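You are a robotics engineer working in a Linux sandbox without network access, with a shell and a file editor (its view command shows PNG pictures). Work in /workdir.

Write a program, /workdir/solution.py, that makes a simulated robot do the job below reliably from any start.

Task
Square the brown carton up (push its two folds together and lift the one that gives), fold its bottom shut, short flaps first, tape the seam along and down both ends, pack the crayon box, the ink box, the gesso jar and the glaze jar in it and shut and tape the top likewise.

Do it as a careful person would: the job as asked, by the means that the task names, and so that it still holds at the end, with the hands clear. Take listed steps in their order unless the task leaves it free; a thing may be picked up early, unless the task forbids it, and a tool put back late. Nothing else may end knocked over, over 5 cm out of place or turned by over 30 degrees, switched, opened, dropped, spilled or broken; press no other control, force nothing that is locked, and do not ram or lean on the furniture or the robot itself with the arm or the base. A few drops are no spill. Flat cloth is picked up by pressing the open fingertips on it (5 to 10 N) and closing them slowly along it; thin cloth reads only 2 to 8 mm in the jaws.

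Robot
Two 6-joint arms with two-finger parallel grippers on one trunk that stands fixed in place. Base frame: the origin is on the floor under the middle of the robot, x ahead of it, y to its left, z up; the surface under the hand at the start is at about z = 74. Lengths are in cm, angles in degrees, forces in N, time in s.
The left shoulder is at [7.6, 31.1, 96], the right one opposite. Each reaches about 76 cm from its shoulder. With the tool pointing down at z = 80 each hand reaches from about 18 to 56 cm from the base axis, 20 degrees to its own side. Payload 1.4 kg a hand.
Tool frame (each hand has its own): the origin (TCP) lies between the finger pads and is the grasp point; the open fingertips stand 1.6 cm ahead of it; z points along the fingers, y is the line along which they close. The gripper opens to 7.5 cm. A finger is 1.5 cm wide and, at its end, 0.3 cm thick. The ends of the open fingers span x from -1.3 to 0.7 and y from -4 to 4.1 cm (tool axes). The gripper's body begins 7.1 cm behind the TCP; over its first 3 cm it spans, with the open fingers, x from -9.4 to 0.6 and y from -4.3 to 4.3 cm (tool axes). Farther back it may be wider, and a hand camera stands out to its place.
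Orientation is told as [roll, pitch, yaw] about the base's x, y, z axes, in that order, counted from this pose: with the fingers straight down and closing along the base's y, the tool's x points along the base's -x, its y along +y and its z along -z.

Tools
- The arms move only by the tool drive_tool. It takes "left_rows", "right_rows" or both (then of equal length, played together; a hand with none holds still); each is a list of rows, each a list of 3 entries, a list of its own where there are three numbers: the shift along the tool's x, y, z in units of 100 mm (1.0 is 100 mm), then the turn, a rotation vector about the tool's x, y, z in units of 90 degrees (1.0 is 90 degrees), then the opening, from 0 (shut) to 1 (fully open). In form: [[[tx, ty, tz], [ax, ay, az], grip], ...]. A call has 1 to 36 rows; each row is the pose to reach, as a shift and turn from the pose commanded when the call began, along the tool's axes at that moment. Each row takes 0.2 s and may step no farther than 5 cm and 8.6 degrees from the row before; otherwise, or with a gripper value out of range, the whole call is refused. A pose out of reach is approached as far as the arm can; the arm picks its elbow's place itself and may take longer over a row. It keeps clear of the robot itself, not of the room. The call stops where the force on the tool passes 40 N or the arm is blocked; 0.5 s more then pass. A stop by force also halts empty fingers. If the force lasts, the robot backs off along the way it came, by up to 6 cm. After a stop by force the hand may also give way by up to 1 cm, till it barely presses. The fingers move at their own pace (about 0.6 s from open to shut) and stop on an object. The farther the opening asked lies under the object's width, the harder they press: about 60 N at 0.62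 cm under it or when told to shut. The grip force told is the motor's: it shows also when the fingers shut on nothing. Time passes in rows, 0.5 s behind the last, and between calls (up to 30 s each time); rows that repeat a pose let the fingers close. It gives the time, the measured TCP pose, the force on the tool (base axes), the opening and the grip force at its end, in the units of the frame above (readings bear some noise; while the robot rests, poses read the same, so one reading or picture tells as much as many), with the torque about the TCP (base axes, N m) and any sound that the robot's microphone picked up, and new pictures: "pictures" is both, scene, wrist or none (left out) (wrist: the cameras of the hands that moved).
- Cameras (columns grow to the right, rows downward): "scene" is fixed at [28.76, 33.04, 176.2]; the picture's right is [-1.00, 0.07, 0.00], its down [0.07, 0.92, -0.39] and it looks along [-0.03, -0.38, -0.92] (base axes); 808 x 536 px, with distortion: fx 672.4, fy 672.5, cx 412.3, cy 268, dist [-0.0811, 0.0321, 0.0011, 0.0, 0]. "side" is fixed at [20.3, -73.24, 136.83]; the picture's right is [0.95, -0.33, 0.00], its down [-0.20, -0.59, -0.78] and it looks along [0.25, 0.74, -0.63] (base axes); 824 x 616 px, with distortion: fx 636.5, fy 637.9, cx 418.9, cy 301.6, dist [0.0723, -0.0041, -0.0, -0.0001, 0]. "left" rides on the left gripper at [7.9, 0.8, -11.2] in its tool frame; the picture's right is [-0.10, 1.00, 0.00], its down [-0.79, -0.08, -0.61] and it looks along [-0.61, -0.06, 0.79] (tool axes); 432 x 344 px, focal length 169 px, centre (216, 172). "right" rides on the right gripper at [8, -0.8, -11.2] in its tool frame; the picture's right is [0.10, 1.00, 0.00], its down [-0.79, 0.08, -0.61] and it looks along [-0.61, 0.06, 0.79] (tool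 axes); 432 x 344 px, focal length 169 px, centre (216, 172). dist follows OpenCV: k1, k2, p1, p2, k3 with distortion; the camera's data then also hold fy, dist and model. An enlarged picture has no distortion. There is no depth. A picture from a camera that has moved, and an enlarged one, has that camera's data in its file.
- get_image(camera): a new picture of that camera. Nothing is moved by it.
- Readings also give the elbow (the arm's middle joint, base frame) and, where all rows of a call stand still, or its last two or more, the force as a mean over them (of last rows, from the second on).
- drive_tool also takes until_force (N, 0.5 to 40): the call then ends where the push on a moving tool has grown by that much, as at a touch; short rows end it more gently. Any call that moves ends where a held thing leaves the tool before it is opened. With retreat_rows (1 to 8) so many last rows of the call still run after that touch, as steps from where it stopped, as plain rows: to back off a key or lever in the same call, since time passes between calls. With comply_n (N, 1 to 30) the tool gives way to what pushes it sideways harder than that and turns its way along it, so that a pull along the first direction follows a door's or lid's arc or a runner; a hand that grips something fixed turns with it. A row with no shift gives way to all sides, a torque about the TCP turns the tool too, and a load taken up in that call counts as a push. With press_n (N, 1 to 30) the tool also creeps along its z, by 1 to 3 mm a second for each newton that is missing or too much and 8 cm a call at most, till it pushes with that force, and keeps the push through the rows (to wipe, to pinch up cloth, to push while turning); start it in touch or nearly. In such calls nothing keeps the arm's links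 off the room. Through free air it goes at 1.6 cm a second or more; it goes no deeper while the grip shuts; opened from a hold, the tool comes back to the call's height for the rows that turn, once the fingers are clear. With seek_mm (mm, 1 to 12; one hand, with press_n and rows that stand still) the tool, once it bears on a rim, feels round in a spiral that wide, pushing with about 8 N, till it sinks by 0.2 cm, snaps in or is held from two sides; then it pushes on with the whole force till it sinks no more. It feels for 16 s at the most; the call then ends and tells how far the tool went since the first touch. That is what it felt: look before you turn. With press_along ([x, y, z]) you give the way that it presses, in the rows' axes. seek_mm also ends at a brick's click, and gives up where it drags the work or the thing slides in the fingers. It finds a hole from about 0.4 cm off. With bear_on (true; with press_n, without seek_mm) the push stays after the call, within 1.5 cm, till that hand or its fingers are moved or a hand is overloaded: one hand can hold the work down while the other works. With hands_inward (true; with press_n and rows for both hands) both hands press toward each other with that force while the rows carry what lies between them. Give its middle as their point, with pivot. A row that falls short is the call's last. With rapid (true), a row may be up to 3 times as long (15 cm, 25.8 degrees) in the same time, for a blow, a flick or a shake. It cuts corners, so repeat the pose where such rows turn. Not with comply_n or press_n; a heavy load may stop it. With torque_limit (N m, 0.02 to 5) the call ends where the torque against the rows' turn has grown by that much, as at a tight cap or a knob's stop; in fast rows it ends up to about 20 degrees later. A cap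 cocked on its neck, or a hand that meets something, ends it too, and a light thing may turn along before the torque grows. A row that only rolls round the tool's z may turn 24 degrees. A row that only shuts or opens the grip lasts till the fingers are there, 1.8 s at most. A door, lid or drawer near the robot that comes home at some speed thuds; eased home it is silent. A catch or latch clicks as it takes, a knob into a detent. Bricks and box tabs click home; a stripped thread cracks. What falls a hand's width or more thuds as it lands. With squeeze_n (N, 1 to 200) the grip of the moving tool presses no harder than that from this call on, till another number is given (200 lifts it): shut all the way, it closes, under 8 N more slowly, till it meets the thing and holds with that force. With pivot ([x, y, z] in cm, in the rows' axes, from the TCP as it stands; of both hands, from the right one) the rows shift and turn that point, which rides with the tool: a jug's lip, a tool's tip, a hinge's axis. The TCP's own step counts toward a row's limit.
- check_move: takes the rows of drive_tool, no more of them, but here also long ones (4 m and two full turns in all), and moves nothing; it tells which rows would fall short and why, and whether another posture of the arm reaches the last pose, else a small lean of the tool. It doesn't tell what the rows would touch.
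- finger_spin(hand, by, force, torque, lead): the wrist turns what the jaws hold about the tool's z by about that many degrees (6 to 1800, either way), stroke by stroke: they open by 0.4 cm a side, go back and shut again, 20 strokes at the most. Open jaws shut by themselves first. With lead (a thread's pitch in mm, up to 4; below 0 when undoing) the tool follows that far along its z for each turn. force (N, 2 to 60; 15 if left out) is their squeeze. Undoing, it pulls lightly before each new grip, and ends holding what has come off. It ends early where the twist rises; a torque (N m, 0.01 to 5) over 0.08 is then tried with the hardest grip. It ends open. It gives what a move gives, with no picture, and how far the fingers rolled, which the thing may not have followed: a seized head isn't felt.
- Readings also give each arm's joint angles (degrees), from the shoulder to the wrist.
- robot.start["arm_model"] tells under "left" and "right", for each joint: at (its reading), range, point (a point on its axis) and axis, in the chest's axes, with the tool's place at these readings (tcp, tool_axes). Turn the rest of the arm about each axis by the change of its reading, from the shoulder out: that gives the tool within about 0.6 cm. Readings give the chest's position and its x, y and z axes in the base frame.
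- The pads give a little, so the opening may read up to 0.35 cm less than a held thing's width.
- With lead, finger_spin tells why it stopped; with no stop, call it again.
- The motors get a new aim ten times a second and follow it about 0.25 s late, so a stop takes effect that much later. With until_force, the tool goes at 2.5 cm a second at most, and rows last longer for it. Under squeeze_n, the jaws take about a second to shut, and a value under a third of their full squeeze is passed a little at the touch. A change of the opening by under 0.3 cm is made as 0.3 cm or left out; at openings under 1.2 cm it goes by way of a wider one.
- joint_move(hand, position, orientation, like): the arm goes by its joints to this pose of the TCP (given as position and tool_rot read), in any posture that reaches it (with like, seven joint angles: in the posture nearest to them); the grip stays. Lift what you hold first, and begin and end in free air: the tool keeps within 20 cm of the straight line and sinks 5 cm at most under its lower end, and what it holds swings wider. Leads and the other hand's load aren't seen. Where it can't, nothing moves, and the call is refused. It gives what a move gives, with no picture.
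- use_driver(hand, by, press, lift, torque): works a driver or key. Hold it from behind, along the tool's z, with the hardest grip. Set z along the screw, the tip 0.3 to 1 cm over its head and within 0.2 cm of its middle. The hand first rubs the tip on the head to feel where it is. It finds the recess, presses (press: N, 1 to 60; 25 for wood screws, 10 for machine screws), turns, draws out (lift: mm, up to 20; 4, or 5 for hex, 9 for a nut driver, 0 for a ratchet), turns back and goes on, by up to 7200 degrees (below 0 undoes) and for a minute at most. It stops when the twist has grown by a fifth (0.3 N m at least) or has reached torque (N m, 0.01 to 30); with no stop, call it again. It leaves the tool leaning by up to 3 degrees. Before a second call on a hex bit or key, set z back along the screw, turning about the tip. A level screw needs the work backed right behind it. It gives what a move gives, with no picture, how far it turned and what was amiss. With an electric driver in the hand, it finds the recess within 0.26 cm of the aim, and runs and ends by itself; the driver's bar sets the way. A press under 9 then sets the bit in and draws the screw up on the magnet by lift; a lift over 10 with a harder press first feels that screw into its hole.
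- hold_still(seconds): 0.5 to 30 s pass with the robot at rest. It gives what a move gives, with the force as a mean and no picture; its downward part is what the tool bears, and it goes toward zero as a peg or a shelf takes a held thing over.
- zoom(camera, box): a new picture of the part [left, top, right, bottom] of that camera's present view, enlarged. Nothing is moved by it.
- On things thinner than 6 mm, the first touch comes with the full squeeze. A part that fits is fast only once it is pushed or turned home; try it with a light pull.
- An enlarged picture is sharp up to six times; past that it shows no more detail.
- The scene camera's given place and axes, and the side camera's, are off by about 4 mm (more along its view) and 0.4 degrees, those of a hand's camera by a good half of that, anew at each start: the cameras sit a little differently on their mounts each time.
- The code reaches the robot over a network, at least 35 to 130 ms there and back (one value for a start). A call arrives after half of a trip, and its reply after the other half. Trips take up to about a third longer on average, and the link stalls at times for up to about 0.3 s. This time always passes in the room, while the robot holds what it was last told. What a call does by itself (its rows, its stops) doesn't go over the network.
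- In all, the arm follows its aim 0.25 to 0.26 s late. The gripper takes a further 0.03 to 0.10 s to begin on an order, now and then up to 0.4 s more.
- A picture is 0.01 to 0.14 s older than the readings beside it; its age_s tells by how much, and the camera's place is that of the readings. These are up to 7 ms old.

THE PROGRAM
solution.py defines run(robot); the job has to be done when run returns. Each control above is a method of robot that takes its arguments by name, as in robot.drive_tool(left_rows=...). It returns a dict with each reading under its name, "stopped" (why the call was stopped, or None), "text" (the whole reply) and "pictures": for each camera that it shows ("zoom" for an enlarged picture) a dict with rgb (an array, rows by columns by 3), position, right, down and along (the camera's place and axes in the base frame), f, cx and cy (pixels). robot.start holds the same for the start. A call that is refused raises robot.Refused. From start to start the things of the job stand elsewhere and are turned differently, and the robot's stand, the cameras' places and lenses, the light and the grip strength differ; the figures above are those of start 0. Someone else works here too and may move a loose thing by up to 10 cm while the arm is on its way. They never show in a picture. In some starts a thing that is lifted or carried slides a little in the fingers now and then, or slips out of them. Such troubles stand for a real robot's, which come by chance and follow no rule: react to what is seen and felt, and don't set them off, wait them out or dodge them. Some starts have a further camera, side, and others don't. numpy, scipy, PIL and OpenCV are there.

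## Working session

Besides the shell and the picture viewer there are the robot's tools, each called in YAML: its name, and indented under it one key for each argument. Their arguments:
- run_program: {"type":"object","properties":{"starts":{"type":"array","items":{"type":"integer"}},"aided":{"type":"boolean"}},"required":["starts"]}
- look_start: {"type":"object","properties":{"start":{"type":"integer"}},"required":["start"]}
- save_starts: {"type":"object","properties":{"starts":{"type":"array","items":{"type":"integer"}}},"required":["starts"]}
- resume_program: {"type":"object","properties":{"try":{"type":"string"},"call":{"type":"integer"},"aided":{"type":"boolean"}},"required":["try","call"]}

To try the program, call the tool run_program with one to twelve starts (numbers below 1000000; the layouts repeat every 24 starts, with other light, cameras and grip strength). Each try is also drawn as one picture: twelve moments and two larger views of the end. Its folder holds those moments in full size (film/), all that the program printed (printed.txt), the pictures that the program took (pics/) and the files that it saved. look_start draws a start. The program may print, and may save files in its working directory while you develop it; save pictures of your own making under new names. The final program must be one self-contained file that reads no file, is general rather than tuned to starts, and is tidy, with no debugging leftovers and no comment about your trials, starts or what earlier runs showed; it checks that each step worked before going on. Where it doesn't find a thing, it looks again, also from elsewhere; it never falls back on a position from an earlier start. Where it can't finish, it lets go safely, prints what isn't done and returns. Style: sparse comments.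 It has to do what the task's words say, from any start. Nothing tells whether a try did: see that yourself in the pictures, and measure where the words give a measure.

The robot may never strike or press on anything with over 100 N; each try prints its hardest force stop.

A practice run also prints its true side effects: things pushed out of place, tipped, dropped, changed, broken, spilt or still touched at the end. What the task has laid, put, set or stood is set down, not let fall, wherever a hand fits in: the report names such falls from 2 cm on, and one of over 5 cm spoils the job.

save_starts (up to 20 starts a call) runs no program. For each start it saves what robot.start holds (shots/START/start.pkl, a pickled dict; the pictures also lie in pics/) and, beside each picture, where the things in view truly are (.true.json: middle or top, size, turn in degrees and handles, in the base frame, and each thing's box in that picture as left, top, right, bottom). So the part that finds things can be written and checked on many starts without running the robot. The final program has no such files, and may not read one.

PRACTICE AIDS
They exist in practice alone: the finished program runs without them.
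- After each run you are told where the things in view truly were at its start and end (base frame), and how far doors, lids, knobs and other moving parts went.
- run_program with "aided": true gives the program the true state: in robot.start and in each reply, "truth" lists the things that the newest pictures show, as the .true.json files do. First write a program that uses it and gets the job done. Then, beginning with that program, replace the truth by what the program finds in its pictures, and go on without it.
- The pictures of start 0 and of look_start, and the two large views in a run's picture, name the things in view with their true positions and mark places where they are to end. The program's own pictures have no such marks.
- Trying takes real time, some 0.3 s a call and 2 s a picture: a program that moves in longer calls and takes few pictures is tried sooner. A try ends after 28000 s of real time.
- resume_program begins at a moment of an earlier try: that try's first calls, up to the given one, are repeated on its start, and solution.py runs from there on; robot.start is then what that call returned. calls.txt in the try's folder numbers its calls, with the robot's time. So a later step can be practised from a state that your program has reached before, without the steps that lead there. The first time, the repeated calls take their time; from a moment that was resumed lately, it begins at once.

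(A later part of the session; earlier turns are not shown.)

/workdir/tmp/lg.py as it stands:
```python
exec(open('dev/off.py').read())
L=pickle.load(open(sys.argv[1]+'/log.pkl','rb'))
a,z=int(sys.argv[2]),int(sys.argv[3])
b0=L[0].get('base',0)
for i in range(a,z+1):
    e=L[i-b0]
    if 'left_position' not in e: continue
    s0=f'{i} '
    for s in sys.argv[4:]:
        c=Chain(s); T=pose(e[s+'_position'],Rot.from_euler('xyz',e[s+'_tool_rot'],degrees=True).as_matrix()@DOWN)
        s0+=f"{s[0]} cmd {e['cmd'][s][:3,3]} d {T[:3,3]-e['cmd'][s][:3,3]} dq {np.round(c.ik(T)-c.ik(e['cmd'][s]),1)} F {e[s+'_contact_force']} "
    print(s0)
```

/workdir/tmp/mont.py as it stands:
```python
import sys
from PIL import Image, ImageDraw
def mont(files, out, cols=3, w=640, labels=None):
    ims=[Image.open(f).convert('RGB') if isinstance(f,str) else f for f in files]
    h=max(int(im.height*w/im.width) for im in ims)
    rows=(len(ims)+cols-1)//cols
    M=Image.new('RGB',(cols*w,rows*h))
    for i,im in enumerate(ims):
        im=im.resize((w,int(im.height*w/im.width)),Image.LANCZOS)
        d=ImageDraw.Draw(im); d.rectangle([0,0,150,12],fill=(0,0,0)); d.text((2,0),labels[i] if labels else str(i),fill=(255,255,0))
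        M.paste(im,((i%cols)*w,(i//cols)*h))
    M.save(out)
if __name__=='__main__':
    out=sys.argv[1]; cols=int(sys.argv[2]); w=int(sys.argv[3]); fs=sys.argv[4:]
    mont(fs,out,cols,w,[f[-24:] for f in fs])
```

```bash
cd /workdir && cat src/e_things.py src/f_bench.py
```

```text
# ---------------------------------------------------------------- the things

class Thing:
    """Something that rests on the table. Its state `x` begins with x, y, yaw and the table's height."""

    def __init__(self, name, parts, colour, top, spin):
        self.name, self.solids, self.colour, self.top, self.spin = name, parts, colour, top, spin
        self.x = np.zeros(4)
        self.steps = [1, 1, spin, 0]

    def frame(self, x=None):
        x = self.x if x is None else x
        return level([x[0], x[1], x[3]], x[2])

    def parts(self, x=None):
        return [(solid, self.frame(x) @ T) for solid, T in self.solids]

    def shape(self, x=None, screens=()):
        return Shape(self.parts(x), screens)

    def fit(self, views, reach, turn, screens=(), steps=None):
        """The state near the known one that suits the pictures best, and how well it does."""
        build = lambda x: self.shape(x, screens)
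        views = clearest(build(self.x), views, 5)
        x = sweep(build, self.x, views[:3], reach, turn if self.spin else 0, self.spin or 1)
        x = refine(build, x, views, steps or self.steps)
        edge, colour, sight = build(x).quality(views)
        return x, edge * (sight > 0.25) + 0.25 * min(colour, 0)


def box(name, size, colour):
    half = np.array(size) / 2
    return Thing(name, [(slab(-half, half, colour, 0.5), pose(half * EZ))], colour, size[2], 10)


def jar(name, colour):
    return Thing(name, [(drum((0, 0), 2.5, 0, 4, colour, 0.5), np.eye(4))], colour, 4.0, 0)


def leaflet():
    return Thing('leaflet', [(slab((0, -21, -0.3), (30.2, 21, 0), None, 1.5), pose(R=rot(EY, -60)))], None, 26.2, 3)


# The tape gun about the middle of its roll, x from the handle toward the roller.
HANDLE, ROLLER, GUN_RISE = np.array([-12.6, -2.6, 0.0]), np.array([10.55, -6.0, 0.0]), 2.8
GUN_SOLIDS = [slab(HANDLE - [6.4, 0.98, 1.55], HANDLE + [6.4, 0.98, 1.7], 'red', 0.7), drum((0, 0), 5.35, -2.4, 2.4, 'tape', 0.7),
              drum((0, 0), 3.77, -2.5, 2.5, 'red', 0.7), drum(ROLLER[:2], 1.15, -2.45, 2.45, 'dark', 0.5)]
GUN_BALLS = np.array([(x, -2.6, 0, 2.0) for x in (-17.4, -14.6, -11.6, -8.6, -5.6)]
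                     + [(3 * cos(a), 3 * sin(a), 0, 2.9) for a in range(0, 360, 52)]
                     + [(*p, z, 1.5) for p in ((6.4, -4.1), (6.4, -1.6), (10.3, -5.6)) for z in (-1.5, 1.4)] + [(9.4, -3.4, -1.7, 1.1)])


def tape_gun():
    return Thing('tape gun', [(solid, pose(GUN_RISE * EZ)) for solid in GUN_SOLIDS], 'red', 5.3, 4)


LENGTH, WIDTH, HEIGHT, FLAP, BOARD = 22.0, 16.0, 10.1, 8.0, 0.35
FAR, RIGHT, NEAR, LEFT = range(4)
WALLS = {size: slab((0, -HEIGHT / 2, 0), (size, HEIGHT / 2, BOARD), 'card', 1.0) for size in (LENGTH, WIDTH)}
FLAPS = {size: slab((0.3, 0, 0), (size - 0.3, FLAP, BOARD), 'card', 1.0) for size in (LENGTH, WIDTH)}


class Carton(Thing):
    """Its state goes on with the corner's angle (90 is square) and how far each upper flap is folded in.

    While it lies on its side, the flaps that point away from the robot count as the upper ones.
    """

    def __init__(self):
        super().__init__('carton', [], 'card', 1.0, 3)
        self.x = np.array([0, 0, 0, 0, 2.0, 0, 0, 0, 0])
        self.lying, self.lower = True, np.zeros(4)
        self.steps = [1, 1, 3, 0, 4, 0, 0, 0, 0]

    def frame(self, x=None):
        """About its middle: y along it, z through it toward the upper flaps."""
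        x = self.x if x is None else x
        if self.lying:
            return super().frame(x) @ pose((BOARD + WIDTH / 2 * sin(x[4])) * EZ, rot(EY, 90))
        return super().frame(x) @ pose((HEIGHT / 2 + max(BOARD, FLAP * cos(self.lower[FAR]))) * EZ)

    def rim(self):
        return self.frame() @ pose(HEIGHT / 2 * EZ)

    def parts(self, x=None):
        x = self.x if x is None else x
        across = np.array([-sin(x[4]), -cos(x[4]), 0]) * WIDTH
        T, start, parts = self.frame(x), (LENGTH * EY - across) / 2, []
        for side, size, up, down in zip((-LENGTH * EY, across, LENGTH * EY, -across), (LENGTH, WIDTH) * 2, x[5:], self.lower):
            wall = T @ pose(start, np.column_stack([unit(side), -EZ, np.cross(EZ, unit(side))]))
            hinge = HEIGHT / 2 - (BOARD if size == WIDTH else 0)
            parts += [(WALLS[size], wall), (FLAPS[size], wall @ pose([0, hinge, 0], rot(EX, -down))),
                      (FLAPS[size], wall @ pose([size, -hinge, 0], rot(EZ, 180) @ rot(EX, -up)))]
            start = start + side
        return parts

    def bent(self, flaps, angle):
        """Its shape with some upper flaps at another angle."""
        x = self.x.copy()
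        x[[5 + flap for flap in flaps]] = angle
        return self.shape(x)

    def scan(self, views, index, values):
        """Sets one angle of the state to whichever of the values suits the pictures best."""
        trials = np.tile(self.x, (len(values), 1))
        trials[:, index] = values
        self.x = max(trials, key=lambda x: self.shape(x).score(views, 0.3)[0])

    def tip_over(self):
        if self.lying:
            self.x[5:], self.lower = self.lower, self.x[5:].copy()
        self.lying = not self.lying


# ---------------------------------------------------------------- the bench: what is where

UNSEEN = [Block(np.eye(4), [15, -100, 0], [150, 100, 80]), Block(pose([53, 0, 74], rot(EY, 30)), [0, -60, 0], [20, 25, 34])]
FOUND = 0.3


def choose(options, merit, enough, what):
    """The first option that is good enough, else the best one."""
    best = (-np.inf, None)
    for option in options:
        best = max(best, (merit(option), option), key=lambda entry: entry[0])
        if best[0] >= enough:
            break
    if best[0] < -1:
        raise Trouble(f'there is no room or reach to {what}')
    return best[1]


class Touched:
    """A shape that the fingertips may touch, and the rest of the arm not."""

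    def __init__(self, shape):
        self.gap = lambda balls: shape.gap(balls[balls[:, 3] > 1.05])


class Bench:
    def __init__(self, robot):
        self.rig = Rig(robot)
        self.carton, self.gun, self.leaflet = Carton(), tape_gun(), leaflet()
        self.loose = [box('crayon box', (10.5, 5.0, 2.4), 'blue'), box('ink box', (9.5, 4.5, 3.6), 'red'),
                      jar('gesso jar', 'white'), jar('glaze jar', 'yellow')]
        self.table, self.mat, self.front = 74.0, None, None

    def survey(self):
        views = calibrate(self.rig, UNSEEN)
        votes, grid = colour_plan(views, 'mat', self.table)
        cells = np.argwhere(ndimage.binary_opening(votes > 0.6))[:, ::-1].astype(np.int32)
        if len(cells) < 300:
            raise Trouble('the mat is not to be seen')
        self.mat = cv2.fillConvexPoly(np.zeros(votes.shape, np.uint8), cv2.convexHull(cells), 1) > 0
        self.front = grid[self.mat][:, 0].min()
        things = [self.carton, self.gun, *self.loose]
        for thing in things:
            self.discover(thing, views)
        self.table = np.median([thing.fit(views, 0, 0, steps=[*thing.steps[:3], 1])[0][3] for thing in things[1:]]) + 0.05
        self.leaflet.x[:2] = self.front + 31, grid[self.mat][:, 1].mean()
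        for thing in things + [self.leaflet]:
            thing.x[3] = self.table
        self.leaflet.x, quality = self.leaflet.fit(views, 12, 15)
        if quality < FOUND:
            self.see(self.leaflet)
        self.gun_home = self.gun.x.copy()

    def others(self, thing):
        return [other for other in [self.carton, self.gun, *self.loose] if other is not thing and other.x[3]]

    def fit(self, thing, views, reach, turn):
        """Like the thing's own fit, but minding what hides it and where the others are."""
        x, quality = thing.fit(views, reach, turn, self.carton.parts() if self.carton in self.others(thing) else [])
        return x, quality * all(norm(x[:2] - other.x[:2]) > 3 for other in self.others(thing) if other is not self.carton)

    def discover(self, thing, views):
        """Seeks a thing all over the table, by its colour first."""
        middle = np.array([self.front + 16, -15, self.table])
        for attempt in range(3):
            votes, grid = colour_plan(views, thing.colour, self.table + thing.top)
            for other in self.others(thing):
                votes[(norm(grid[:, :, None] - other.shape().faces[::2, :2]) < 2).any(2)] = 0
            votes = ndimage.uniform_filter(votes * (0.4 + self.mat), (24, 30) if thing is self.carton else 5)
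            fits = []
            for _ in range(4):
                thing.x[:4] = *grid.reshape(-1, 2)[votes.argmax()], 0, self.table
                votes[norm(grid - thing.x[:2]) < 7] = 0
                fits.append(self.fit(thing, views, *((7, 60) if thing is self.carton else (3.5, 180))))
                thing.x, quality = max(fits, key=lambda entry: entry[1])
                if quality > 1.5 * FOUND:
                    break
            if quality > FOUND:
                return
            views = views + self.look_round(middle + [0, 25 * (-1) ** attempt, 0], 45, 30 * attempt)
        raise Trouble(f'the {thing.name} is not to be seen')

    def blocks(self, carton=True):
        """What a travelling hand keeps clear of: the table with all that is low, the leaflet and the carton."""
        if not self.leaflet.x[3]:
            return UNSEEN
        K = self.carton.frame()
        outline = at(inv(K), self.carton.shape().edges)
        blocks = [Block(np.eye(4), [self.front - 3, -100, 0], [150, 100, self.table + 5]), self.board()]
        return blocks + [Block(K, outline.min(0), outline.max(0))] * carton

    def board(self):
        return Block(self.leaflet.frame() @ pose(R=rot(EY, 30)), [0, -21, 0], [25, 21, 30.2])

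    def neighbours(self, *others):
        """What a working hand keeps clear of."""
        return [self.board()] + [thing.shape() for thing in [self.gun, self.carton, *self.loose] if thing not in others]

    def merit(self, side, poses, blocks, grip=0.0, other=None, load=None):
        """The least room, in cm, that these poses leave to the blocks and to the joints' ends."""
        arm = self.rig.arm[side]
        return min(min(arm.margin(q) / 3 - 1, self.rig.clearance(side, q, blocks, other, grip, load)) for q in map(arm.joints, poses))

    def travel(self, side, T):
        self.rig.travel(side, T, self.blocks())

    def watch(self, side, target, swerve=0):
        """Takes a hand to where its camera sees the target."""
        rig, blocks, other = self.rig, self.blocks(), self.rig.balls(OTHER[side])
        home = bearing(rig.arm[side].base - target) - SIGN[side] * (20 - swerve)
        options = [tool(target + [r * cos(home + turn), r * sin(home + turn), up], home + turn + 180 + 15 * SIGN[side], pitch)
                   for turn in (0, 20, -20, 45, -45, 75, -75) for r in (26, 20, 32) for up in (12, 18) for pitch in (5, 25)]
        self.travel(side, choose(options, lambda T: self.merit(side, [T], blocks, rig.grip[side], other), 3, 'look'))

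    def look(self, target, radius):
        """Pictures from each camera that has the target before it."""
        rig, views = self.rig, []
        for camera, lens in rig.lens.items():
            view = lens.at(rig.camera_pose(camera))
            if (abs(view.pixels(target) / view.size - 0.5) < 0.5).all() and (camera == 'scene' or norm(view.eye - target) < 60):
                views.append(rig.view(camera, target, radius))
        return views or [rig.view('scene')]

    def look_round(self, target, radius, swerve=0):
        for side in SIGN:
            if self.rig.load[side] is None and norm(self.rig.arm[side].base - target) < 78:
                self.watch(side, target, swerve)
        return self.look(target, radius)

    def see(self, thing, reach=11, views=None):
        """Finds a thing near where it was, if need be from elsewhere. Returns the pictures that showed it."""
        middle = thing.shape().middle
        radius = reach + norm(thing.shape().edges - middle).max() * 0.8
        views = views or self.look(middle, radius)
        for swerve in (0, 40, -30, None):
            x, quality = self.fit(thing, views, reach, 20 if swerve == 0 else 60)
            if quality > FOUND:
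                thing.x = x
                return views
            if swerve is not None:
                views = self.look_round(middle, radius + 10, swerve)
        if not thing.colour:
            raise Trouble(f'the {thing.name} is not to be seen')
        self.discover(thing, views + [self.rig.view('scene')])
        return views

    def hover(self, thing, poses):
        """Takes hands to their poses(), which depend on where the thing is, until it is seen to have stayed there."""
        for _ in range(4):
            before, aims = thing.frame(), poses()
            for side, T in aims.items():
                self.travel(side, T)
            self.see(thing)
            shift, turn = apart(before, thing.frame())
            if shift < 2 and turn < 10 and all(apart(self.rig.aim(side), T)[0] < 1 for side, T in aims.items()):
                return
        raise Trouble(f'the {thing.name} does not stay in its place')

    def inspect(self, flaps=(), corner=False):
        """Looks the carton over, with the hands out of the way, and measures the angles named."""
        carton = self.carton
        views = self.look_round(carton.shape().middle, 28)
        for _ in range(2):
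            carton.x = carton.fit(views, 9, 21)[0]
            if corner:
                carton.scan(views, 4, np.arange(2, 110, 4))
            for flap in flaps:
                carton.scan(views, 5 + flap, np.arange(-110, 100, 4))
        self.see(carton, 2, views)
        return views

    def spot(self, yaw, depth):
        """A place for the squared carton, near the arms, that leaves room all round. `depth` is its extent from front to back."""
        others = np.vstack([thing.shape().edges for thing in [self.gun, self.leaflet, *self.loose]])
        others = others[others[:, 2] < self.table + 5.5]
        half = np.array([depth, LENGTH + 1]) / 2

        def worth(p):
            beyond = abs(at(inv(level([*p, 0], yaw)), others)[:, :2]) - half
            room = (norm(np.maximum(beyond, 0)) + np.minimum(beyond.max(1), 0)).min()
            near = p[0] - 9.5 - self.front
            return 4 * min(room, 2) + 0.6 * min(room, 4.5) + 2 * min(near, 0) - 0.4 * norm(p - np.array([41, -12]))

        return np.array([*max(product(np.arange(36.0, 54), np.arange(-28.0, -4)), key=worth), yaw])

    def withdraw(self):
        """Opens the jaws a little and backs empty hands away from what they may touch."""
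        rig = self.rig
        for side in SIGN:
            T = rig.tcp(side)
            if rig.load[side] is None and rig.clearance(side, rig.arm[side].joints(T), self.blocks()) < 1:
                rig.jaws(side, min(1.0, max(rig.grip[side], rig.width(side) / SPAN + 0.15)))
                options = [moved(T, 3 * unit(rise * EZ - T[:3, 2])) for rise in (0.3, 1, 0)]
                rig.glide({side: T}, {side: max(options, key=lambda T: self.merit(side, [T], []))}, cm=1.5)
```

```bash
cd /workdir && cat src/b_view.py dev/lib.py dev/lg.py dev/dry.py; ls runs | tail -20; nproc
```

```text
# ---------------------------------------------------------------- pictures

# Ranges of hue (degrees), saturation and value.
COLOURS = {'card': ((24, 46), (60, 190), (25, 300)), 'mat': ((105, 180), (25, 140), (40, 300)),
           'blue': ((198, 268), (30, 300), (20, 300)), 'red': ((-40, 14), (45, 300), (25, 300)),
           'yellow': ((38, 64), (120, 300), (90, 300)), 'white': ((-99, 400), (-99, 32), (195, 300)),
           'tape': ((20, 44), (110, 300), (20, 300)), 'dark': ((-99, 400), (-99, 300), (-99, 105))}


class View:
    """A picture with its camera, and the balls that stand for the robot in it."""

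    def __init__(self, picture, T=None, robot=np.zeros((0, 4))):
        self.picture, self.robot = picture, robot
        self.rgb = np.ascontiguousarray(picture['rgb'], np.uint8)
        self.size = np.array(self.rgb.shape[1::-1])
        self.T = pose(picture['position'], axes(picture['along'], np.array(picture['right']))) if T is None else T
        self.eye = self.T[:3, 3]
        self.K = np.array([[picture['f'], 0, picture['cx'] - 0.5], [0, picture.get('fy', picture['f']), picture['cy'] - 0.5], [0, 0, 1]])
        self.dist = np.array(picture.get('dist', np.zeros(5)), float)
        self.cache = {}

    def at(self, T):
        return View(self.picture, T, self.robot)

    def scale(self, p):
        return self.K[0, 0] / norm(p - self.eye)

    def pixels(self, P):
        Q = (np.asarray(P) - self.eye) @ self.T[:3, :3]
        depth = np.maximum(Q[..., 2], 1e-3)
        x, y = Q[..., 0] / depth, Q[..., 1] / depth
        if self.dist.any():
            k1, k2, p1, p2, k3 = self.dist
            r2 = np.minimum(x * x + y * y, 1.5)
            gain = 1 + r2 * (k1 + r2 * (k2 + r2 * k3))
            x, y = x * gain + 2 * p1 * x * y + p2 * (r2 + 2 * x * x), y * gain + p1 * (r2 + 2 * y * y) + 2 * p2 * x * y
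        return np.stack([x * self.K[0, 0] + self.K[0, 2], y * self.K[1, 1] + self.K[1, 2]], -1)

    def rays(self, uv):
        """Directions in the camera's own axes."""
        flat = cv2.undistortPoints(np.asarray(uv, float).reshape(-1, 1, 2), self.K, self.dist).reshape(-1, 2)
        return unit(np.column_stack([flat, np.ones(len(flat))]))

    def unhidden(self):
        """1 where the robot does not cover the picture."""
        if 'unhidden' not in self.cache:
            width, height = self.size // 4
            rays = self.rays(np.mgrid[:height, :width][::-1].reshape(2, -1).T * 4 + 1.5) @ self.T[:3, :3].T
            to = self.robot[:, :3] - self.eye
            far = norm(to) > self.robot[:, 3] + 2.5
            limit = np.sqrt(1 - ((self.robot[far, 3] + 0.3) / norm(to[far])) ** 2)
            free = (rays @ unit(to[far]).T < limit).all(1).reshape(height, width)
            self.cache['unhidden'] = cv2.resize(free.astype(np.float32), tuple(self.size))
        return self.cache['unhidden']

    def colour(self, name):
        """From -1 to 1: how well each pixel has that colour; 0 where the robot is in the way."""
        if name not in self.cache:
            hsv = cv2.cvtColor(cv2.GaussianBlur(self.rgb, (0, 0), 1.0), cv2.COLOR_RGB2HSV).astype(np.float32)
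            hsv[..., 0] = (2 * hsv[..., 0] + 60) % 360 - 60
            low, high = np.array(COLOURS[name], np.float32).T
            depth = np.minimum(hsv - low, high - hsv) / np.float32([4, 12, 12])
            self.cache[name] = np.clip(depth.min(2), -1, 1) * self.unhidden()
        return self.cache[name]

    def edges(self, blur):
        """Edges as the cosine and sine of twice their direction, spread by `blur` pixels."""
        if 'edges' not in self.cache:
            smooth = cv2.GaussianBlur(self.rgb.astype(np.float32), (0, 0), 1.1)
            dx, dy = cv2.Sobel(smooth, -1, 1, 0), cv2.Sobel(smooth, -1, 0, 1)
            channel = (dx ** 2 + dy ** 2).argmax(2)[..., None]
            dx, dy = (np.take_along_axis(d, channel, 2)[..., 0] for d in (dx, dy))
            strength, angle = cv2.cartToPolar(dx, dy)
            ridge = cv2.Canny(np.int16(4 * dx), np.int16(4 * dy), 20, 40, L2gradient=True) > 0
            weight = ridge * strength ** 2 / (strength ** 2 + 22 ** 2) / np.maximum(abs(np.cos(angle)), abs(np.sin(angle)))
            self.cache['edges'] = -np.dstack([np.cos(2 * angle), np.sin(2 * angle)]) * (weight * self.unhidden())[..., None]
        blur = max(1.0, round(2 * blur) / 2)
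        if blur not in self.cache:
            spread = cv2.GaussianBlur(self.cache['edges'], (0, 0), blur) * (2.5 * blur)
            self.cache[blur] = (spread / (1 + norm(spread) ** 4)[..., None] ** 0.25).astype(np.float32)
        return self.cache[blur]

    def sample(self, layer, P):
        return cv2.remap(layer, self.pixels(P).astype(np.float32), None, cv2.INTER_LINEAR)


class Solid:
    """A convex prism with points strewn along its edges and over its ends."""

    def __init__(self, outline, z0, z1, colour, step):
        A = np.array(outline, float)
        D = np.roll(A, -1, 0) - A
        out = unit(np.column_stack([D[:, 1], -D[:, 0], np.zeros(len(A))]))
        self.planes = np.vstack([np.column_stack([out, -(out[:, :2] * A).sum(1)]), [0, 0, 1, -z1], [0, 0, -1, z0]])
        lines = [(np.r_[a, z], np.r_[d, 0]) for a, d in zip(A, D) for z in (z0, z1)]
        if len(A) == 4:
            lines += [(np.r_[a, z0], (z1 - z0) * EZ) for a in A]
        edges = [(a + s * d, unit(d)) for a, d in lines for n in [round(norm(d) / step + 0.1)] for s in (np.arange(n) + 0.5) / n]
        self.edges, self.along = np.array(edges).transpose(1, 0, 2)
        low, high = A.min(0), A.max(0)
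        counts = np.ceil((high - low) / (2 * step)).astype(int)
        grid = low + (high - low) * (np.array(list(np.ndindex(*counts))) + 0.5) / counts
        grid = grid[(grid @ self.planes[:-2, :2].T + self.planes[:-2, 3] < -0.1).all(1)]
        self.faces = np.array([np.r_[p, z] for p in grid for z in (z0, z1)] if colour else []).reshape(-1, 3)
        self.colour = colour


def slab(low, high, colour, step):
    return Solid([low[:2], (high[0], low[1]), high[:2], (low[0], high[1])], low[2], high[2], colour, step)


def drum(middle, radius, z0, z1, colour, step):
    turns = np.linspace(0, 360, max(8, round(6 * radius / step)), endpoint=False)
    return Solid(np.array(middle) + radius * np.column_stack([cos(turns), sin(turns)]), z0, z1, colour, step)


class Shape:
    """Placed solids, to be compared with pictures."""

    def __init__(self, parts, screens=()):
        self.edges = np.vstack([at(T, solid.edges) for solid, T in parts])
        self.along = np.vstack([solid.along @ T[:3, :3].T for solid, T in parts])
        self.faces = np.vstack([at(T, solid.faces) for solid, T in parts])
        self.colours = np.array([solid.colour for solid, _ in parts for _ in solid.faces])
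        planes = [solid.planes @ inv(T) for solid, T in [*parts, *screens]]
        self.planes, self.firsts = np.vstack(planes), np.cumsum([0] + [len(p) for p in planes[:-1]])
        self.middle = self.edges.mean(0)

    def gap(self, balls):
        outside = self.planes[:, :3] @ balls[:, :3].T + self.planes[:, 3:]
        return (np.maximum.reduceat(outside, self.firsts) - balls[:, 3]).min()

    def visible(self, P, eye):
        outside = self.planes[:, :3] @ P.T + self.planes[:, 3:] + 0.04
        rate = self.planes[:, :3] @ (eye - P).T
        reach = -outside / np.where(rate == 0, 1e-9, rate)
        enter = np.maximum.reduceat(np.where(rate < 0, reach, 0), self.firsts)
        leave = np.minimum.reduceat(np.where(rate >= 0, reach, 1), self.firsts)
        return (np.maximum(enter, 0) >= np.minimum(leave, 1)).all(0)

    def compare(self, view, blur, shifts=np.zeros((1, 3))):
        """For each shift: the match of edges, that of colours, and the share of the shape that is in sight."""
        edge, colour, sight = np.zeros((3, len(shifts)))
        seen = self.visible(self.edges, view.eye)
        if seen.any():
            P, scale = self.edges[seen], view.scale(self.middle)
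            run = (view.pixels(P + 0.01 * self.along[seen]) - view.pixels(P)) / (0.01 * scale)
            angle, weight = 2 * np.arctan2(run[:, 1], run[:, 0]), np.minimum(1, 1.5 * norm(run)) / len(self.edges)
            found = view.sample(view.edges(blur * scale), P + shifts[:, None])
            edge = found[..., 0] @ (np.cos(angle) * weight) + found[..., 1] @ (np.sin(angle) * weight)
            sight = view.sample(view.unhidden(), P + shifts[:, None]) @ weight
        seen = self.visible(self.faces, view.eye)
        for name in set(self.colours[seen]):
            P = self.faces[seen & (self.colours == name)]
            colour = colour + view.sample(view.colour(name), P + shifts[:, None]).sum(1) / len(self.faces)
        return np.array([edge, colour, sight])

    def score(self, views, blur, shifts=np.zeros((1, 3))):
        return sum([1, 0.5, -0.15] @ self.compare(view, blur, shifts) * min(1, view.scale(self.middle) / 7) for view in views)

    def quality(self, views):
        """The share of the edges in sight that is found, likewise of the colour, and how much is in sight."""
        edge, colour, sight = sum(self.compare(view, 0.15)[:, 0] for view in views)
        return edge / max(sight, 1e-3), colour / max(sight, 1e-3), sight


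def clearest(shape, views, count):
    worth = lambda view: shape.compare(view, 0.4)[2, 0] * min(view.scale(shape.middle), 9) * unit(view.eye - shape.middle)[2]
    return sorted(views, key=worth, reverse=True)[:count]


def sweep(build, guess, views, reach, turn, turn_step):
    """The best place (x, y, yaw, ...) on a grid round the guess."""
    line = np.arange(-round(reach / 0.7), round(reach / 0.7) + 1) * 0.7
    shifts = np.array([(x, y, 0) for x in line for y in line if x * x + y * y <= (reach + 0.5) ** 2])
    best = (-np.inf, None)
    for yaw in np.arange(-round(turn / turn_step), round(turn / turn_step) + 1) * turn_step:
        x = np.array(guess, float)
        x[2] += yaw
        scores = build(x).score(views, 0.5, shifts)
        x[:2] += shifts[scores.argmax(), :2]
        best = max(best, (scores.max(), x), key=lambda entry: entry[0])
    return best[1]


def refine(build, guess, views, steps, blurs=(0.4, 0.2, 0.1)):
    """Climbs to the best match, one parameter at a time; a step of 0 leaves a parameter alone."""
    x = np.array(guess, float)
    for blur in blurs:
        best = build(x).score(views, blur)[0]
        for size in (blur, blur / 2):
            for _ in range(5):
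                before = best
                for move in np.diag(np.array(steps, float) * size)[np.flatnonzero(steps)]:
                    for trial in (x + move, x - move):
                        score = build(trial).score(views, blur)[0]
                        if score > best:
                            best, x = score, trial
                            break
                if best == before:
                    break
    return x


def colour_plan(views, name, z):
    """How far the views agree on a colour at height z, on a grid of 1 cm. Also gives the grid's points."""
    X, Y = np.mgrid[15:95, -80:50]
    P = np.dstack([X, Y, np.full(X.shape, z)])
    steep = [np.clip(-unit(P - view.eye)[..., 2], 0, 1) ** 2 for view in views]
    votes = sum(view.sample(view.colour(name), P) * w for view, w in zip(views, steep))
    voters = sum(view.sample(view.unhidden(), P) * w for view, w in zip(views, steep))
    return (votes + voters) / 2 / (voters + 0.1), P[..., :2]


import glob,os,sys,pickle,time,json
for f in sorted(glob.glob('/workdir/src/*.py')): exec(compile(open(f).read(),f,'exec'))
from PIL import Image, ImageDraw
sys.path.insert(0,'/workdir/tmp')
from mont import mont
np.set_printoptions(suppress=True, precision=2, linewidth=200)
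def load(run):
    run=glob.glob(f'/workdir/runs/{run}*')[0] if not run.startswith('/') else run
    L=pickle.load(open(run+'/log.pkl','rb')); V=[]
    for d in L['views']:
        v=View(dict(d['pic'],rgb=cv2.imdecode(np.frombuffer(d['png'],np.uint8),1)),d['T'],d['robot']); v.tag,v.call,v.truth=d['tag'],d['call'],d['truth']; v.extra=d.get('extra'); V.append(v)
    return L,V
def plan_rgb(v,T,x0,x1,y0,y1,step):
    X,Y=np.meshgrid(np.arange(x0,x1,step),np.arange(y1,y0,-step))
    uv=v.pixels(at(T,np.dstack([X,Y,0*X]))).astype(np.float32)
    return cv2.remap(v.rgb,uv[...,0],uv[...,1],cv2.INTER_CUBIC)
def gridded(img,x0,y1,step,every=2):
    im=Image.fromarray(img); d=ImageDraw.Draw(im,'RGBA')
    for x in range(int(np.ceil(x0/every))*every,int(x0+img.shape[1]*step),every):
        c=(x-x0)/step; d.line([c,0,c,im.height],fill=(255,255,0,70)); d.text((c+2,2),f'{x}',fill=(0,0,255))
    for y in range(int(y1//every)*every,int(y1-img.shape[0]*step),-every):
        r=(y1-y)/step; d.line([0,r,im.width,r],fill=(255,255,0,70)); d.text((2,r),f'{y}',fill=(0,0,255))
    return im
def overlay(v,shapes,margin=25,crop=True,colour=(255,0,255)):
    im=Image.fromarray(v.rgb); U=[v.pixels(s.edges[s.visible(s.edges,v.eye)]) for s in shapes]; A=np.vstack(U)
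    lo=np.maximum(A.min(0)-margin,0) if crop else np.zeros(2); hi=np.minimum(A.max(0)+margin,v.size) if crop else v.size
    if (hi-lo).min()<8: lo,hi=np.zeros(2),v.size
    m=(lo+hi)/2; h=max((hi-lo)[0]/4,(hi-lo)[1]/3); lo=np.round(m-[2*h,1.5*h]); hi=np.round(m+[2*h,1.5*h])
    k=640/(hi-lo)[0]; im=im.crop((*lo,*hi)).resize((640,480),Image.BICUBIC); d=ImageDraw.Draw(im)
    for u in A: c=(u+0.5-lo)*k; d.ellipse([*(c-1.1),*(c+1.1)],fill=colour)
    return im
import sys,pickle,glob,numpy as np
run=glob.glob(f'/workdir/runs/{sys.argv[1]}*')[0]; L=pickle.load(open(run+'/log.pkl','rb'))['log']
f=lambda v:'['+' '.join('%.1f'%x for x in v)+']'
for r in L:
    if int(sys.argv[2])<=r['call']<=int(sys.argv[3]) and 'left_position' in r:
        print(r['call'],'t%.0f'%r['time'],*[f"{s[0].upper()} {f(r[s+'_position'])} F{f(r.get(s+'_mean force',r[s+'_contact_force']))} w{r[s+'_grip_width']}"+(f" q{f(r[s+'_joint angles'])}" if len(sys.argv)>5 else '') for s in ('left','right') if len(sys.argv)<5 or s[0] in sys.argv[4]],r.get('heard') or '',(r['stopped'] or '')[:40])
"""Kinematic dry run: dry.py LAST layouts..."""
exec(open('/workdir/dev/lib.py').read())
import traceback
START=pickle.load(open('/workdir/shots/0/start.pkl','rb')); LAY=pickle.load(open('/workdir/tmp/layouts.pkl','rb'))
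class Fake:
    class Refused(Exception): pass
    start=START
    def __init__(self): self.rows=0; self.calls=0
choose0=choose
def dry_job(k):
    f=Fake(); j=Job(f); rig=j.rig; j.worst={}; j.stage=0; j.trace=[]
    j.table,j.front=LAY[k]['table'],LAY[k]['front']
    for t in [j.carton,j.gun,j.leaflet]+j.loose: t.x=LAY[k]['x'][t.name].copy()
    j.gun_home=j.gun.x.copy()
    rig.sent={s:rig.arm[s].to_readings(PARK[s]) for s in SIGN}; rig.free=dict(PARK); rig.grip=dict.fromkeys(SIGN,0.0)
    rig.tcp=lambda s:rig.free[s]; rig.fake_width={}
    rig.width=lambda s:max(rig.grip[s]*SPAN,rig.fake_width.get(s,0.3))
    rig.wait=lambda s:None
    def note(key,v,info=''):
        key=(j.stage,key)
        if key not in j.worst or v<j.worst[key][0]: j.worst[key]=(v,info)
    def play(paths,**o):
        n=max(map(len,paths.values())); f.rows+=n+3; f.calls+=1
        who=[fr.name for fr in traceback.extract_stack()[-5:-1]]
        for i in range(n):
            for s,p in paths.items():
                T=p[min(i,len(p)-1)]; R=rig.arm[s].to_readings(T); d,a=apart(rig.sent[s],R)
                if d>5 or a>8.6: note('STEP',-max(d/5,a/8.6),who)
                rig.sent[s]=R; rig.free[s]=T; q=rig.arm[s].joints(T); note('margin '+s[0],rig.arm[s].margin(q),q.round().tolist())
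            if i%2==0 or i==n-1:
                B={s:rig.balls(s) for s in SIGN}; note('arms',ball_gap(B['left'],B['right']),who[-2:])
                for s in paths:
                    note('leaflet',j.board().gap(B[s])); note('trunk',min(b.gap(B[s][:-5]) for b in TRUNK)); note('table',(B[s][6:,2]-B[s][6:,3])[np.arange(len(B[s])-6)!=1].min()-j.table)
                    for t in j.loose+([j.gun] if rig.load['right'] is None else []): note(t.name[:4],j.shapes(t).gap(B[s]),who[-2:])
        j.trace.append((j.stage,dict(rig.free),dict(rig.grip),j.carton.x.copy()))
    cache={}
    def shapes(t):
        key=(t.name,tuple(t.x))
        if key not in cache: cache[key]=t.shape()
        return cache[key]
    j.shapes=shapes
    rig.play=play; j.see=lambda *a,**k:[]; j.look=lambda *a,**k:[]
    j.inspect=lambda *a,**k:j.look_round(j.carton.shape().middle,28)
    j.fake=f
    def choose2(options,merit,enough,what):
        o=choose0(options,merit,enough,what)
        if what!='look': note(what,merit(o),np.round(np.hstack(o),1).tolist() if not isinstance(o,np.ndarray) or o.ndim==1 else '')
        return o
    globals()['choose']=choose2
    # no softness here: the aim is the pose
    for s in SIGN: rig.arm[s].pushing=lambda T,*l:T
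    return j
def report(j,limits={'margin l':6,'margin r':6,'arms':1.5,'table':0.3}):
    for (st,key),(v,info) in j.worst.items():
        if v<limits.get(key,0.3): print('    stage',st,key,'%.1f'%v,info)
if __name__=='__main__':
    last=int(sys.argv[1])
    for k in map(int,sys.argv[2:] or LAY):
        j=dry_job(k); t0=time.time()
        if os.path.exists('/workdir/dev/dry_patch.py'): exec(open('/workdir/dev/dry_patch.py').read())
        try:
            for j.stage in range(1,min(last+1,len(STEPS))): STEPS[j.stage][1](j)
        except Trouble as e: print('  TROUBLE',j.stage,e)
        print(k,'calls',j.fake.calls,'time %.0f'%(j.fake.rows*0.2),'cpu %.0f'%(time.time()-t0),j.carton.x[:3]); report(j)
042_start16
042_start4
042_start8
043_start24
043_start25
043_start26
043_start27
043_start28
043_start29
043_start30
043_start31
043_start32
043_start33
043_start34
043_start35
044_start42
044_start48
044_start56
045_start56
046_start56
2
```

```bash
cd /workdir && cat dev/extra.py dev/e7.py dev/e10.py dev/e11.py; cat runs/044_start56/notes.txt | cut -c1-260 | tail -40
```

```text
ROLLER = np.array([23.4, -3.35, 0.2])


def gun_pose(p, heading, lean):
    """The gun with its roller's middle at p, travelling along the heading; lean > 0 lets the roller trail."""
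    d = rot(EZ, heading) @ EX
    c, s = np.cos(np.radians(lean)), np.sin(np.radians(lean))
    gx, gy = -c * EZ - s * d, -c * d + s * EZ
    R = np.column_stack([gx, gy, np.cross(gx, gy)])
    return pose(np.asarray(p, float) - R @ ROLLER, R)


TABLE = 74.0


def level(p, yaw=0.0):
    return pose(p, rot(EZ, yaw))


def tip_pose(p, pitch=0.0, roll=0.0, yaw=0.0, along=1.6):
    """The tool with the point `along` its fingers at p; rolled about the frame's x after pitching."""
    R = rot(EZ, yaw) @ rot(EX, roll) @ rot(EY, -pitch) @ DOWN
    return pose(np.asarray(p, float) - along * R[:, 2], R)


def t_flat(b):
    c = b.truth['brown carton']
    yaw = c['yaw'] + 90
    return level(np.r_[c['centre'][:2], TABLE] + rot(EZ, yaw) @ [0, 11, 0], yaw)


LONG, WIDE, HIGH, FLAP = 11.35, 8.35, 5.05, 8.05
SIGN = dict(left=1.0, right=-1.0)


def t_carton(b):
    """Carton frame from the truth: y along the long walls (left), z from bottom to top."""
    T = b.truth
    c = lambda n: np.array(T[n]['centre'], float)
    walls = [n for n in ('left wall', 'right wall', 'back wall') if n in T]
    z = -np.array(T[walls[0]]['axis'], float)
    y = c('left wall') - c('right wall')
    p = (c('left wall') + c('right wall')) / 2
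    z = unit(z); y = unit(y - z * (y @ z))
    return pose(p, np.column_stack([np.cross(y, z), y, z]))


def tip_over(b, K0, goal, pinch, ends, pitches, lean=40, F=6):
    """Turns the carton by a quarter about its long axis; `ends` is its extent along its z."""
    corners = np.array([[x, 0, z] for x in (-WIDE, WIDE) for z in ends])
    yaw0 = np.degrees(np.arctan2(-K0[0, 1], K0[1, 1]))
    R0 = rot(EZ, -yaw0) @ K0[:3, :3]
    R0 = rot(EY, 90 * round(np.degrees(np.arctan2(R0[0, 2], R0[2, 2])) / 90))
    def hands(s, out=0.0, F=F, lift=0.0):
        yaw = yaw0 * (1 - s)
        R = rot(EZ, yaw) @ rot(EY, 90 * s) @ R0
        K = pose(np.r_[K0[:2, 3] * (1 - s) + np.array(goal) * s, TABLE - (corners @ R.T)[:, 2].min() + lift], R)
        P = {}
        for h, sg in SIGN.items():
            T = tool([0, 0, 0], yaw, pitches[0] * (1 - s) + pitches[1] * s, -sg * lean) @ pose(R=rot(EZ, sg * 12))
            lead = np.array([0.6, -sg * 0.3, 1.6])
            T = moved(T, at(K, [pinch[0], sg * (LONG + out), pinch[1]]) - at(T, lead))
            P[h] = b.chain[h].pushing(T, -sg * F * K[:3, 1], lead)
        return P
    def go(*Ps, cm=2.5, **kw):
        rows = {h: [] for h in SIDES}; A = dict(b.cmd)
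        for P in Ps:
            n = max(len(b.line(A[h], P[h], cm)) for h in SIDES)
            for h in SIDES: rows[h] += [blend(A[h], P[h], (i + 1) / n) for i in range(n)]
            A = P
        b.play(**rows, **kw)
        K = t_carton(b); print(b.base + len(b.log) - 1, K[:3, 3], 'z', K[:3, 2], 'y', K[:3, 1], b.force('left'), b.force('right'))
    b.grip = dict(left=0, right=0)
    P = hands(0, 4, 0, 14)
    b.play(**{h: b.swing(h, P[h]) for h in SIDES})
    go(hands(0, 3, 0))
    go(hands(0, 0, 0), hands(0), cm=0.6, pictures='scene')
    go(*[hands(s, lift=min(0.7, s * 7)) for s in np.linspace(0, 0.5, 9)[1:]], cm=1.5)
    b.pic('side')
    go(*[hands(s, lift=0.7) for s in np.linspace(0.5, 1, 9)[1:]], cm=1.5, pictures='scene')
    go(hands(1, lift=-0.2), cm=0.4)
    go(hands(1, 0, 0), hands(1, 3, 0), cm=0.8)
    go(hands(1, 5, 0, 5), pictures='scene')
    b.folds()


def both(b, *Ps, cm=2.5, **kw):
    rows = {h: [] for h in Ps[0]}; A = dict(b.cmd)
    for P in Ps:
        n = max(len(b.line(A[h], P[h], cm)) for h in P)
        for h in P: rows[h] += [blend(A[h], P[h], (i + 1) / n) for i in range(n)]
        A = P
    return b.play(**rows, **kw)


def t_stand(b):
    """Level frame at the middle of the standing carton's upper rim."""
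    K = t_carton(b)
    return level(K[:3, 3] + [0, 0, HIGH], np.degrees(np.arctan2(-K[0, 1], K[1, 1])))


def t_gun(b):
    g = b.truth['red tape gun']
    return g


def flap_pinch(W, side, a, out=0, r=5.5, dip=10):
    """side -1: the near long flap, +1: the far one; taken at its left end."""
    F = W @ pose([side * 8.0, 0, 0], rot(EY, -side * a))
    T = F @ pose([0, 0, 0], rot(EX, dip) @ axes(-EY, -EZ))
    return moved(T, at(F, [0, 9.0 + out, r]) - at(T, [0, 0, 1.6]))


H2 = pose([3.5, 0, -0.7], axes([np.sin(0.436), 0, -np.cos(0.436)], EX))


def gun_cmd(b, p, heading, lean, F=(0, 0, 0)):
    T = gun_pose(p, heading, lean) @ H2
    q = b.chain['right'].ik(T)
    if b.chain['right'].margin(q) < 3: print('MARGIN', np.round(q))
    return b.chain['right'].loaded(T, (np.array([0, 0, 4.8]), at(inv(H2), [10, 1.5, 0])), (np.array(F, float), at(inv(H2), ROLLER)))


CAMS = dict(left=([7.9, 0.8, -11.2], [-0.61, -0.06, 0.79]), right=([8.0, -0.8, -11.2], [-0.61, 0.06, 0.79]))


def zoom_at(b, cam, p, size):
    v = View(b.pic(cam)); u = v.pixels(p); r = size * v.K[0, 0] / np.linalg.norm(np.asarray(p) - v.p)
    h, w = v.rgb.shape[:2]
    return b.zoom(cam, [max(0, u[0] - r * 1.25), max(0, u[1] - r), min(w, u[0] + r * 1.25), min(h, u[1] + r)])


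def t_stand(b):
    c = b.truth['inside']
    return level(np.r_[c['top'][:2], 92.15 if c['top'][2] > 88 else 84.5], wrap(2 * (c['yaw'] + 90)) / 2)


def cam_pose(s):
    p, z = CAMS[s]
    x = [-0.10, 1.0, 0] if s == 'left' else [0.10, 1.0, 0]
    return pose(p, axes(z, np.array(x)))
def main(b):
    b.pic('scene')
    W=t_stand(b); print(W[:3,3])
    def tipat(T,p,lead=(0,0,1.6)):
        T=W@T; return moved(T,at(W,p)-at(T,lead))
    pinch=lambda a,out=0: flap_pinch(W,-1,a,out)
    both(b,{h:moved(b.cmd[h],[0,sg*6,4]) for h,sg in SIGN.items()})
    b.move('left',moved(b.cmd['left'],[0,10,2]))
    b.grip['left']=0.5
    b.go('left',pinch(0,8)); b.move('left',pinch(0),cm=1.5)
    b.jaws('left',0,2,squeeze_n=40)
    H=lambda z:tipat(tool([0,0,0],0,15),[0.3-(z+1)*0.2,0,z],lead=[0.6,0,1.6])
    b.grip['right']=1
    b.go('right',H(8)); b.move('right',H(3.5)); b.move('right',H(-1.2),cm=0.7); b.folds()
    b.move('left',*[pinch(a) for a in np.linspace(0,47,9)[1:]],cm=0.7)
    b.move('right',H(8)); b.go('right',tool([38,-30,100],0,30))
    b.move('left',*[pinch(a) for a in np.linspace(47,78,6)[1:]],cm=0.7); b.wait(3); b.folds()
    b.move('left',*[pinch(a) for a in np.linspace(78,45,6)[1:]],cm=0.7); b.jaws('left',0.3,2); b.move('left',pinch(45,6),pictures='scene'); b.folds()
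    W=t_stand(b)
    pinch=lambda a,out=0: flap_pinch(W,1,a,out,dip=20)
    for a in (0,45,78): print(b.chain['left'].ik(pinch(a)))
    b.grip['left']=0.5
    b.move('left',pinch(0,6)); b.move('left',pinch(0),cm=1.5); b.jaws('left',0,2); b.folds()
    b.move('left',*[pinch(a) for a in np.linspace(0,78,14)[1:]],cm=0.7); b.wait(3); b.show('far'); b.folds()
    b.move('left',*[pinch(a) for a in np.linspace(78,45,6)[1:]],cm=0.7); b.jaws('left',0.3,2); b.move('left',pinch(45,6),pictures='scene'); b.folds()
    # the gun
    G=pose([37,-42.7,76.9]); H=tool([3.5,0,-0.5],pitch=20)
    b.grip['right']=0.7
    b.go('right',moved(G@H,[0,0,10])); b.move('right',G@H,cm=1.5,pictures='wrist'); b.jaws('right',0,2,squeeze_n=200); b.show('gun',['right']); print(t_gun(b))
    G2=pose([37,-42,76.9],rot(EZ,42))
    b.move('right',moved(G@H,[0,0,0.6]),moved(G2@H,[0,0,0.6]),G2@H,cm=1,deg=4); b.jaws('right',0.7,2); b.move('right',moved(G2@H,[0,0,10]),pictures='both'); print(t_gun(b))
    H2=pose([3.5,0,-0.7],axes([np.sin(0.436),0,-np.cos(0.436)],EX))
    print(b.chain['right'].ik(G2@H2))
    b.go('right',moved(G2@H2,[0,0,10])); b.move('right',G2@H2,cm=1.5,pictures='both'); b.jaws('right',0,2); b.show('gun',['right']); print(t_gun(b))
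    b.move('right',moved(G2@H2,[0,0,2]),cm=0.4); b.move('right',moved(G2@H2,[0,0,12]),cm=1.5,pictures='both'); b.show('gun',['right']); print(t_gun(b))
def main(b):
    global H2
    b.pic('scene')
    def regauge():
        global H2
        G=b.tcp('right')@inv(H2); g=b.truth['red tape gun']; c=at(inv(G),g['centre']); h=at(inv(G),g['handles'][0]); d=c-h
        p=np.degrees(np.arctan2(d[2],d[0])); print('gauge',h,p)
        if abs(p)>1.5: H2=inv(pose([h[0],0,h[2]],rot(EY,-p)))@H2
    regauge()
    W=t_stand(b); yaw=np.degrees(np.arctan2(W[1,0],W[0,0])); print(W[:3,3],yaw); b.folds()
    def G(y,z,lean=0,F=(0,0,0),x=-0.3): return gun_cmd(b,at(W,[x,y,z]),90+yaw,lean,W[:3,:3]@F)
    def rep(tag):
        G=inv(W)@b.tcp('right')@inv(H2); r=at(G,ROLLER); c=b.truth['brown carton']
        print(b.base+len(b.log)-1,tag,r,'lean %.0f'%np.degrees(np.arctan2(-G[1,0],-G[2,0])),'F',b.force('right')@W[:3,:3],b.now.get('heard',''),c['centre'],c['yaw'],c['tilt'])
        return 'snap' in str(b.now.get('heard',''))
    b.move('right',G(-15,-5),cm=1.5); rep('near'); regauge()
    b.move('right',G(-11,-5),cm=0.5); rep('touch')
    b.move('right',G(-11,2.3),G(-9.5,2.3),G(-9.5,1.5,0,[0,0,-5]),cm=0.6); rep('over')
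    b.move('right',G(-3,1.5,0,[0,0.5,-5]),cm=0.8,pictures='scene'); rep('mid'); b.zoom('left',[120,60,330,230])
    T=b.tcp('left'); b.move('left',moved(T,[0,0,1]),moved(T,[-2,6,5]),cm=1.5)
    b.go('left',tool([25,55,100],20,20))
    b.move('right',G(4,1.5,30,[0,0.5,-5]),G(9.5,1.5,52,[0,0.5,-4]),cm=0.8,deg=3); rep('top')
    zoom_at(b,'side',at(W,[0,3,0]),14)
    for y,z in ((11,1.6),(12,1.5),(13,1.2),(13.5,0.5),(13.3,-0.5),(12.8,-1.2),(12.2,-2),(11.7,-3),(11.3,-4),(11.0,-5)):
        b.move('right',G(y,z,52),cm=0.4); s=rep((y,z))
        if s: break
    zoom_at(b,'side',at(W,[0,3,0]),14)
def main(b):
    b.pic('scene')
    W=t_stand(b); yaw=np.degrees(np.arctan2(W[1,0],W[0,0])); print(W[:3,3],yaw); b.folds()
    def G(y,z,lean=0,F=(0,0,0),x=-0.3): return gun_cmd(b,at(W,[x,y,z]),90+yaw,lean,W[:3,:3]@F)
    def rep(tag):
        G=inv(W)@b.tcp('right')@inv(H2); r=at(G,ROLLER); c=b.truth['brown carton']
        print(b.base+len(b.log)-1,tag,r,'lean %.0f'%np.degrees(np.arctan2(-G[1,0],-G[2,0])),'F',b.force('right')@W[:3,:3],b.now.get('heard',''),c['centre'],c['yaw'],c['tilt'])
        return 'snap' in str(b.now.get('heard',''))
    rep('start')
    print(b.chain['left'].ik(tool([52,22,84],-70,70,0))); b.go('left',tool([45,40,92],-40,50,0)); b.go('left',tool([52,22,84],-70,70,0)); b.pic('left')
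    for y,z,l in ((13.2,-5.3,50),(14,-5.6,45),(14.6,-6,40),(15.2,-6.3,35),(15.8,-6.5,30),(16.4,-6.5,25),(17,-6.5,20),(17.6,-6.5,15),(18.2,-6.5,10)):
        b.move('right',G(y,z,l),cm=0.4,deg=2); s=rep((y,z,l))
        if l==45: zoom_at(b,'left',at(W,[0,11,-2]),7)
        if s: break
    zoom_at(b,'left',at(W,[0,11,-2]),7)
    b.move('right',G(y+2,z,l),G(y+2,6,20),G(-10,8,0),G(-25,8,0),cm=2,deg=5); rep('away')
    zoom_at(b,'side',at(W,[0,3,0]),14); zoom_at(b,'scene',at(W,[0,0,0]),14)
    b.move('right',G(-25,-8,0),cm=2,deg=5,pictures='wrist')
#0 t0 == 0 find the things
#50 t76 table 73.65 front 38.00 leaflet [ 68.85 -26.76   0.    73.65] ('cart', [53.2, -26.7, -0.6]) ('tape', [59.3, -55.0, 0.0]) ('cray', [52.9, 2.2, -87.0]) ('ink ', [64.8, 0.6, -54.0]) ('gess', [45.0, -1.4, 0.0]) ('glaz', [44.6, 9.4, 0.0])
#50 t76 == 1 square the carton up
#55 t105   see carton [ 53.6  -26.75   0.3   73.65   1.4    0.     0.     0.     0.  ] q 0.56 3 true [ 54.   -26.5   74.65] axis [-1.  0.  0.] age 0 corner 2.00 yaw -90.00 tilt 0 {}
#63 t135 STOP stopped in row 25 (left hand): the force on the tool passed its limit at 40 N (the readings are from after the stop); the commanded pose is 
#63 t135 PRINT Trying again: a move was cut short: stopped in row 25 (left hand): the force on the tool passed its limit at 40 N (the readings are from after the stop); the commanded pose is now the measured one.
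#72 t145   poor fit carton [ 51.5  -31.68  11.1   73.65  87.4    0.     0.     0.     0.  ] 0.20
#72 t145   see carton [ 50.2  -25.68   8.4   73.65  51.6    0.     0.     0.     0.  ] q 0.34 3 true [ 51.15 -27.6   78.2 ] axis [-0.99 -0.15  0.  ] age 3 corner 28.50 yaw -81.00 tilt 0 {}
#77 t160   poor fit carton [ 51.   -28.23  10.2   73.65  53.2    0.     0.     0.     0.  ] 0.24
#82 t170   see carton [ 50.45 -27.33   8.25  73.65  35.6    0.     0.     0.     0.  ] q 0.46 3 true [ 51.15 -27.6   78.2 ] axis [-0.99 -0.15  0.  ] age 3 corner 28.50 yaw -81.00 tilt 0 {}
#83 t183 PRINT Trying again: a pose is out of reach of the right arm.
#90 t189   see carton [ 50.4  -27.78   8.4   73.65  28.8    0.     0.     0.     0.  ] q 0.58 3 true [ 51.15 -27.6   78.2 ] axis [-0.99 -0.15  0.  ] age 11 corner 28.50 yaw -81.00 tilt 0 {}
#91 t200 PRINT Trying again: a pose is out of reach of the right arm.
#96 t204   see carton [ 50.5  -27.78   8.4   73.65  28.8    0.     0.     0.     0.  ] q 0.58 3 true [ 51.15 -27.6   78.2 ] axis [-0.99 -0.15  0.  ] age 17 corner 28.50 yaw -81.00 tilt 0 {}
#96 t204 Traceback (most recent call last):
  File "solution.py", line 1384, in run
    STEPS[k][1](job)
    ~~~~~~~~~~~^^^^^
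  File "solution.py", line 1228, in square_up
    self.achieve(self.square, done)
    ~~~~~~~~~~~~^^^^^^^^^^^^^^^^^^^
  File "solution.py", line 1222, in achieve
    raise Trouble('it did not work in several tries')
<run_path>.Trouble: it did not work in several tries
```

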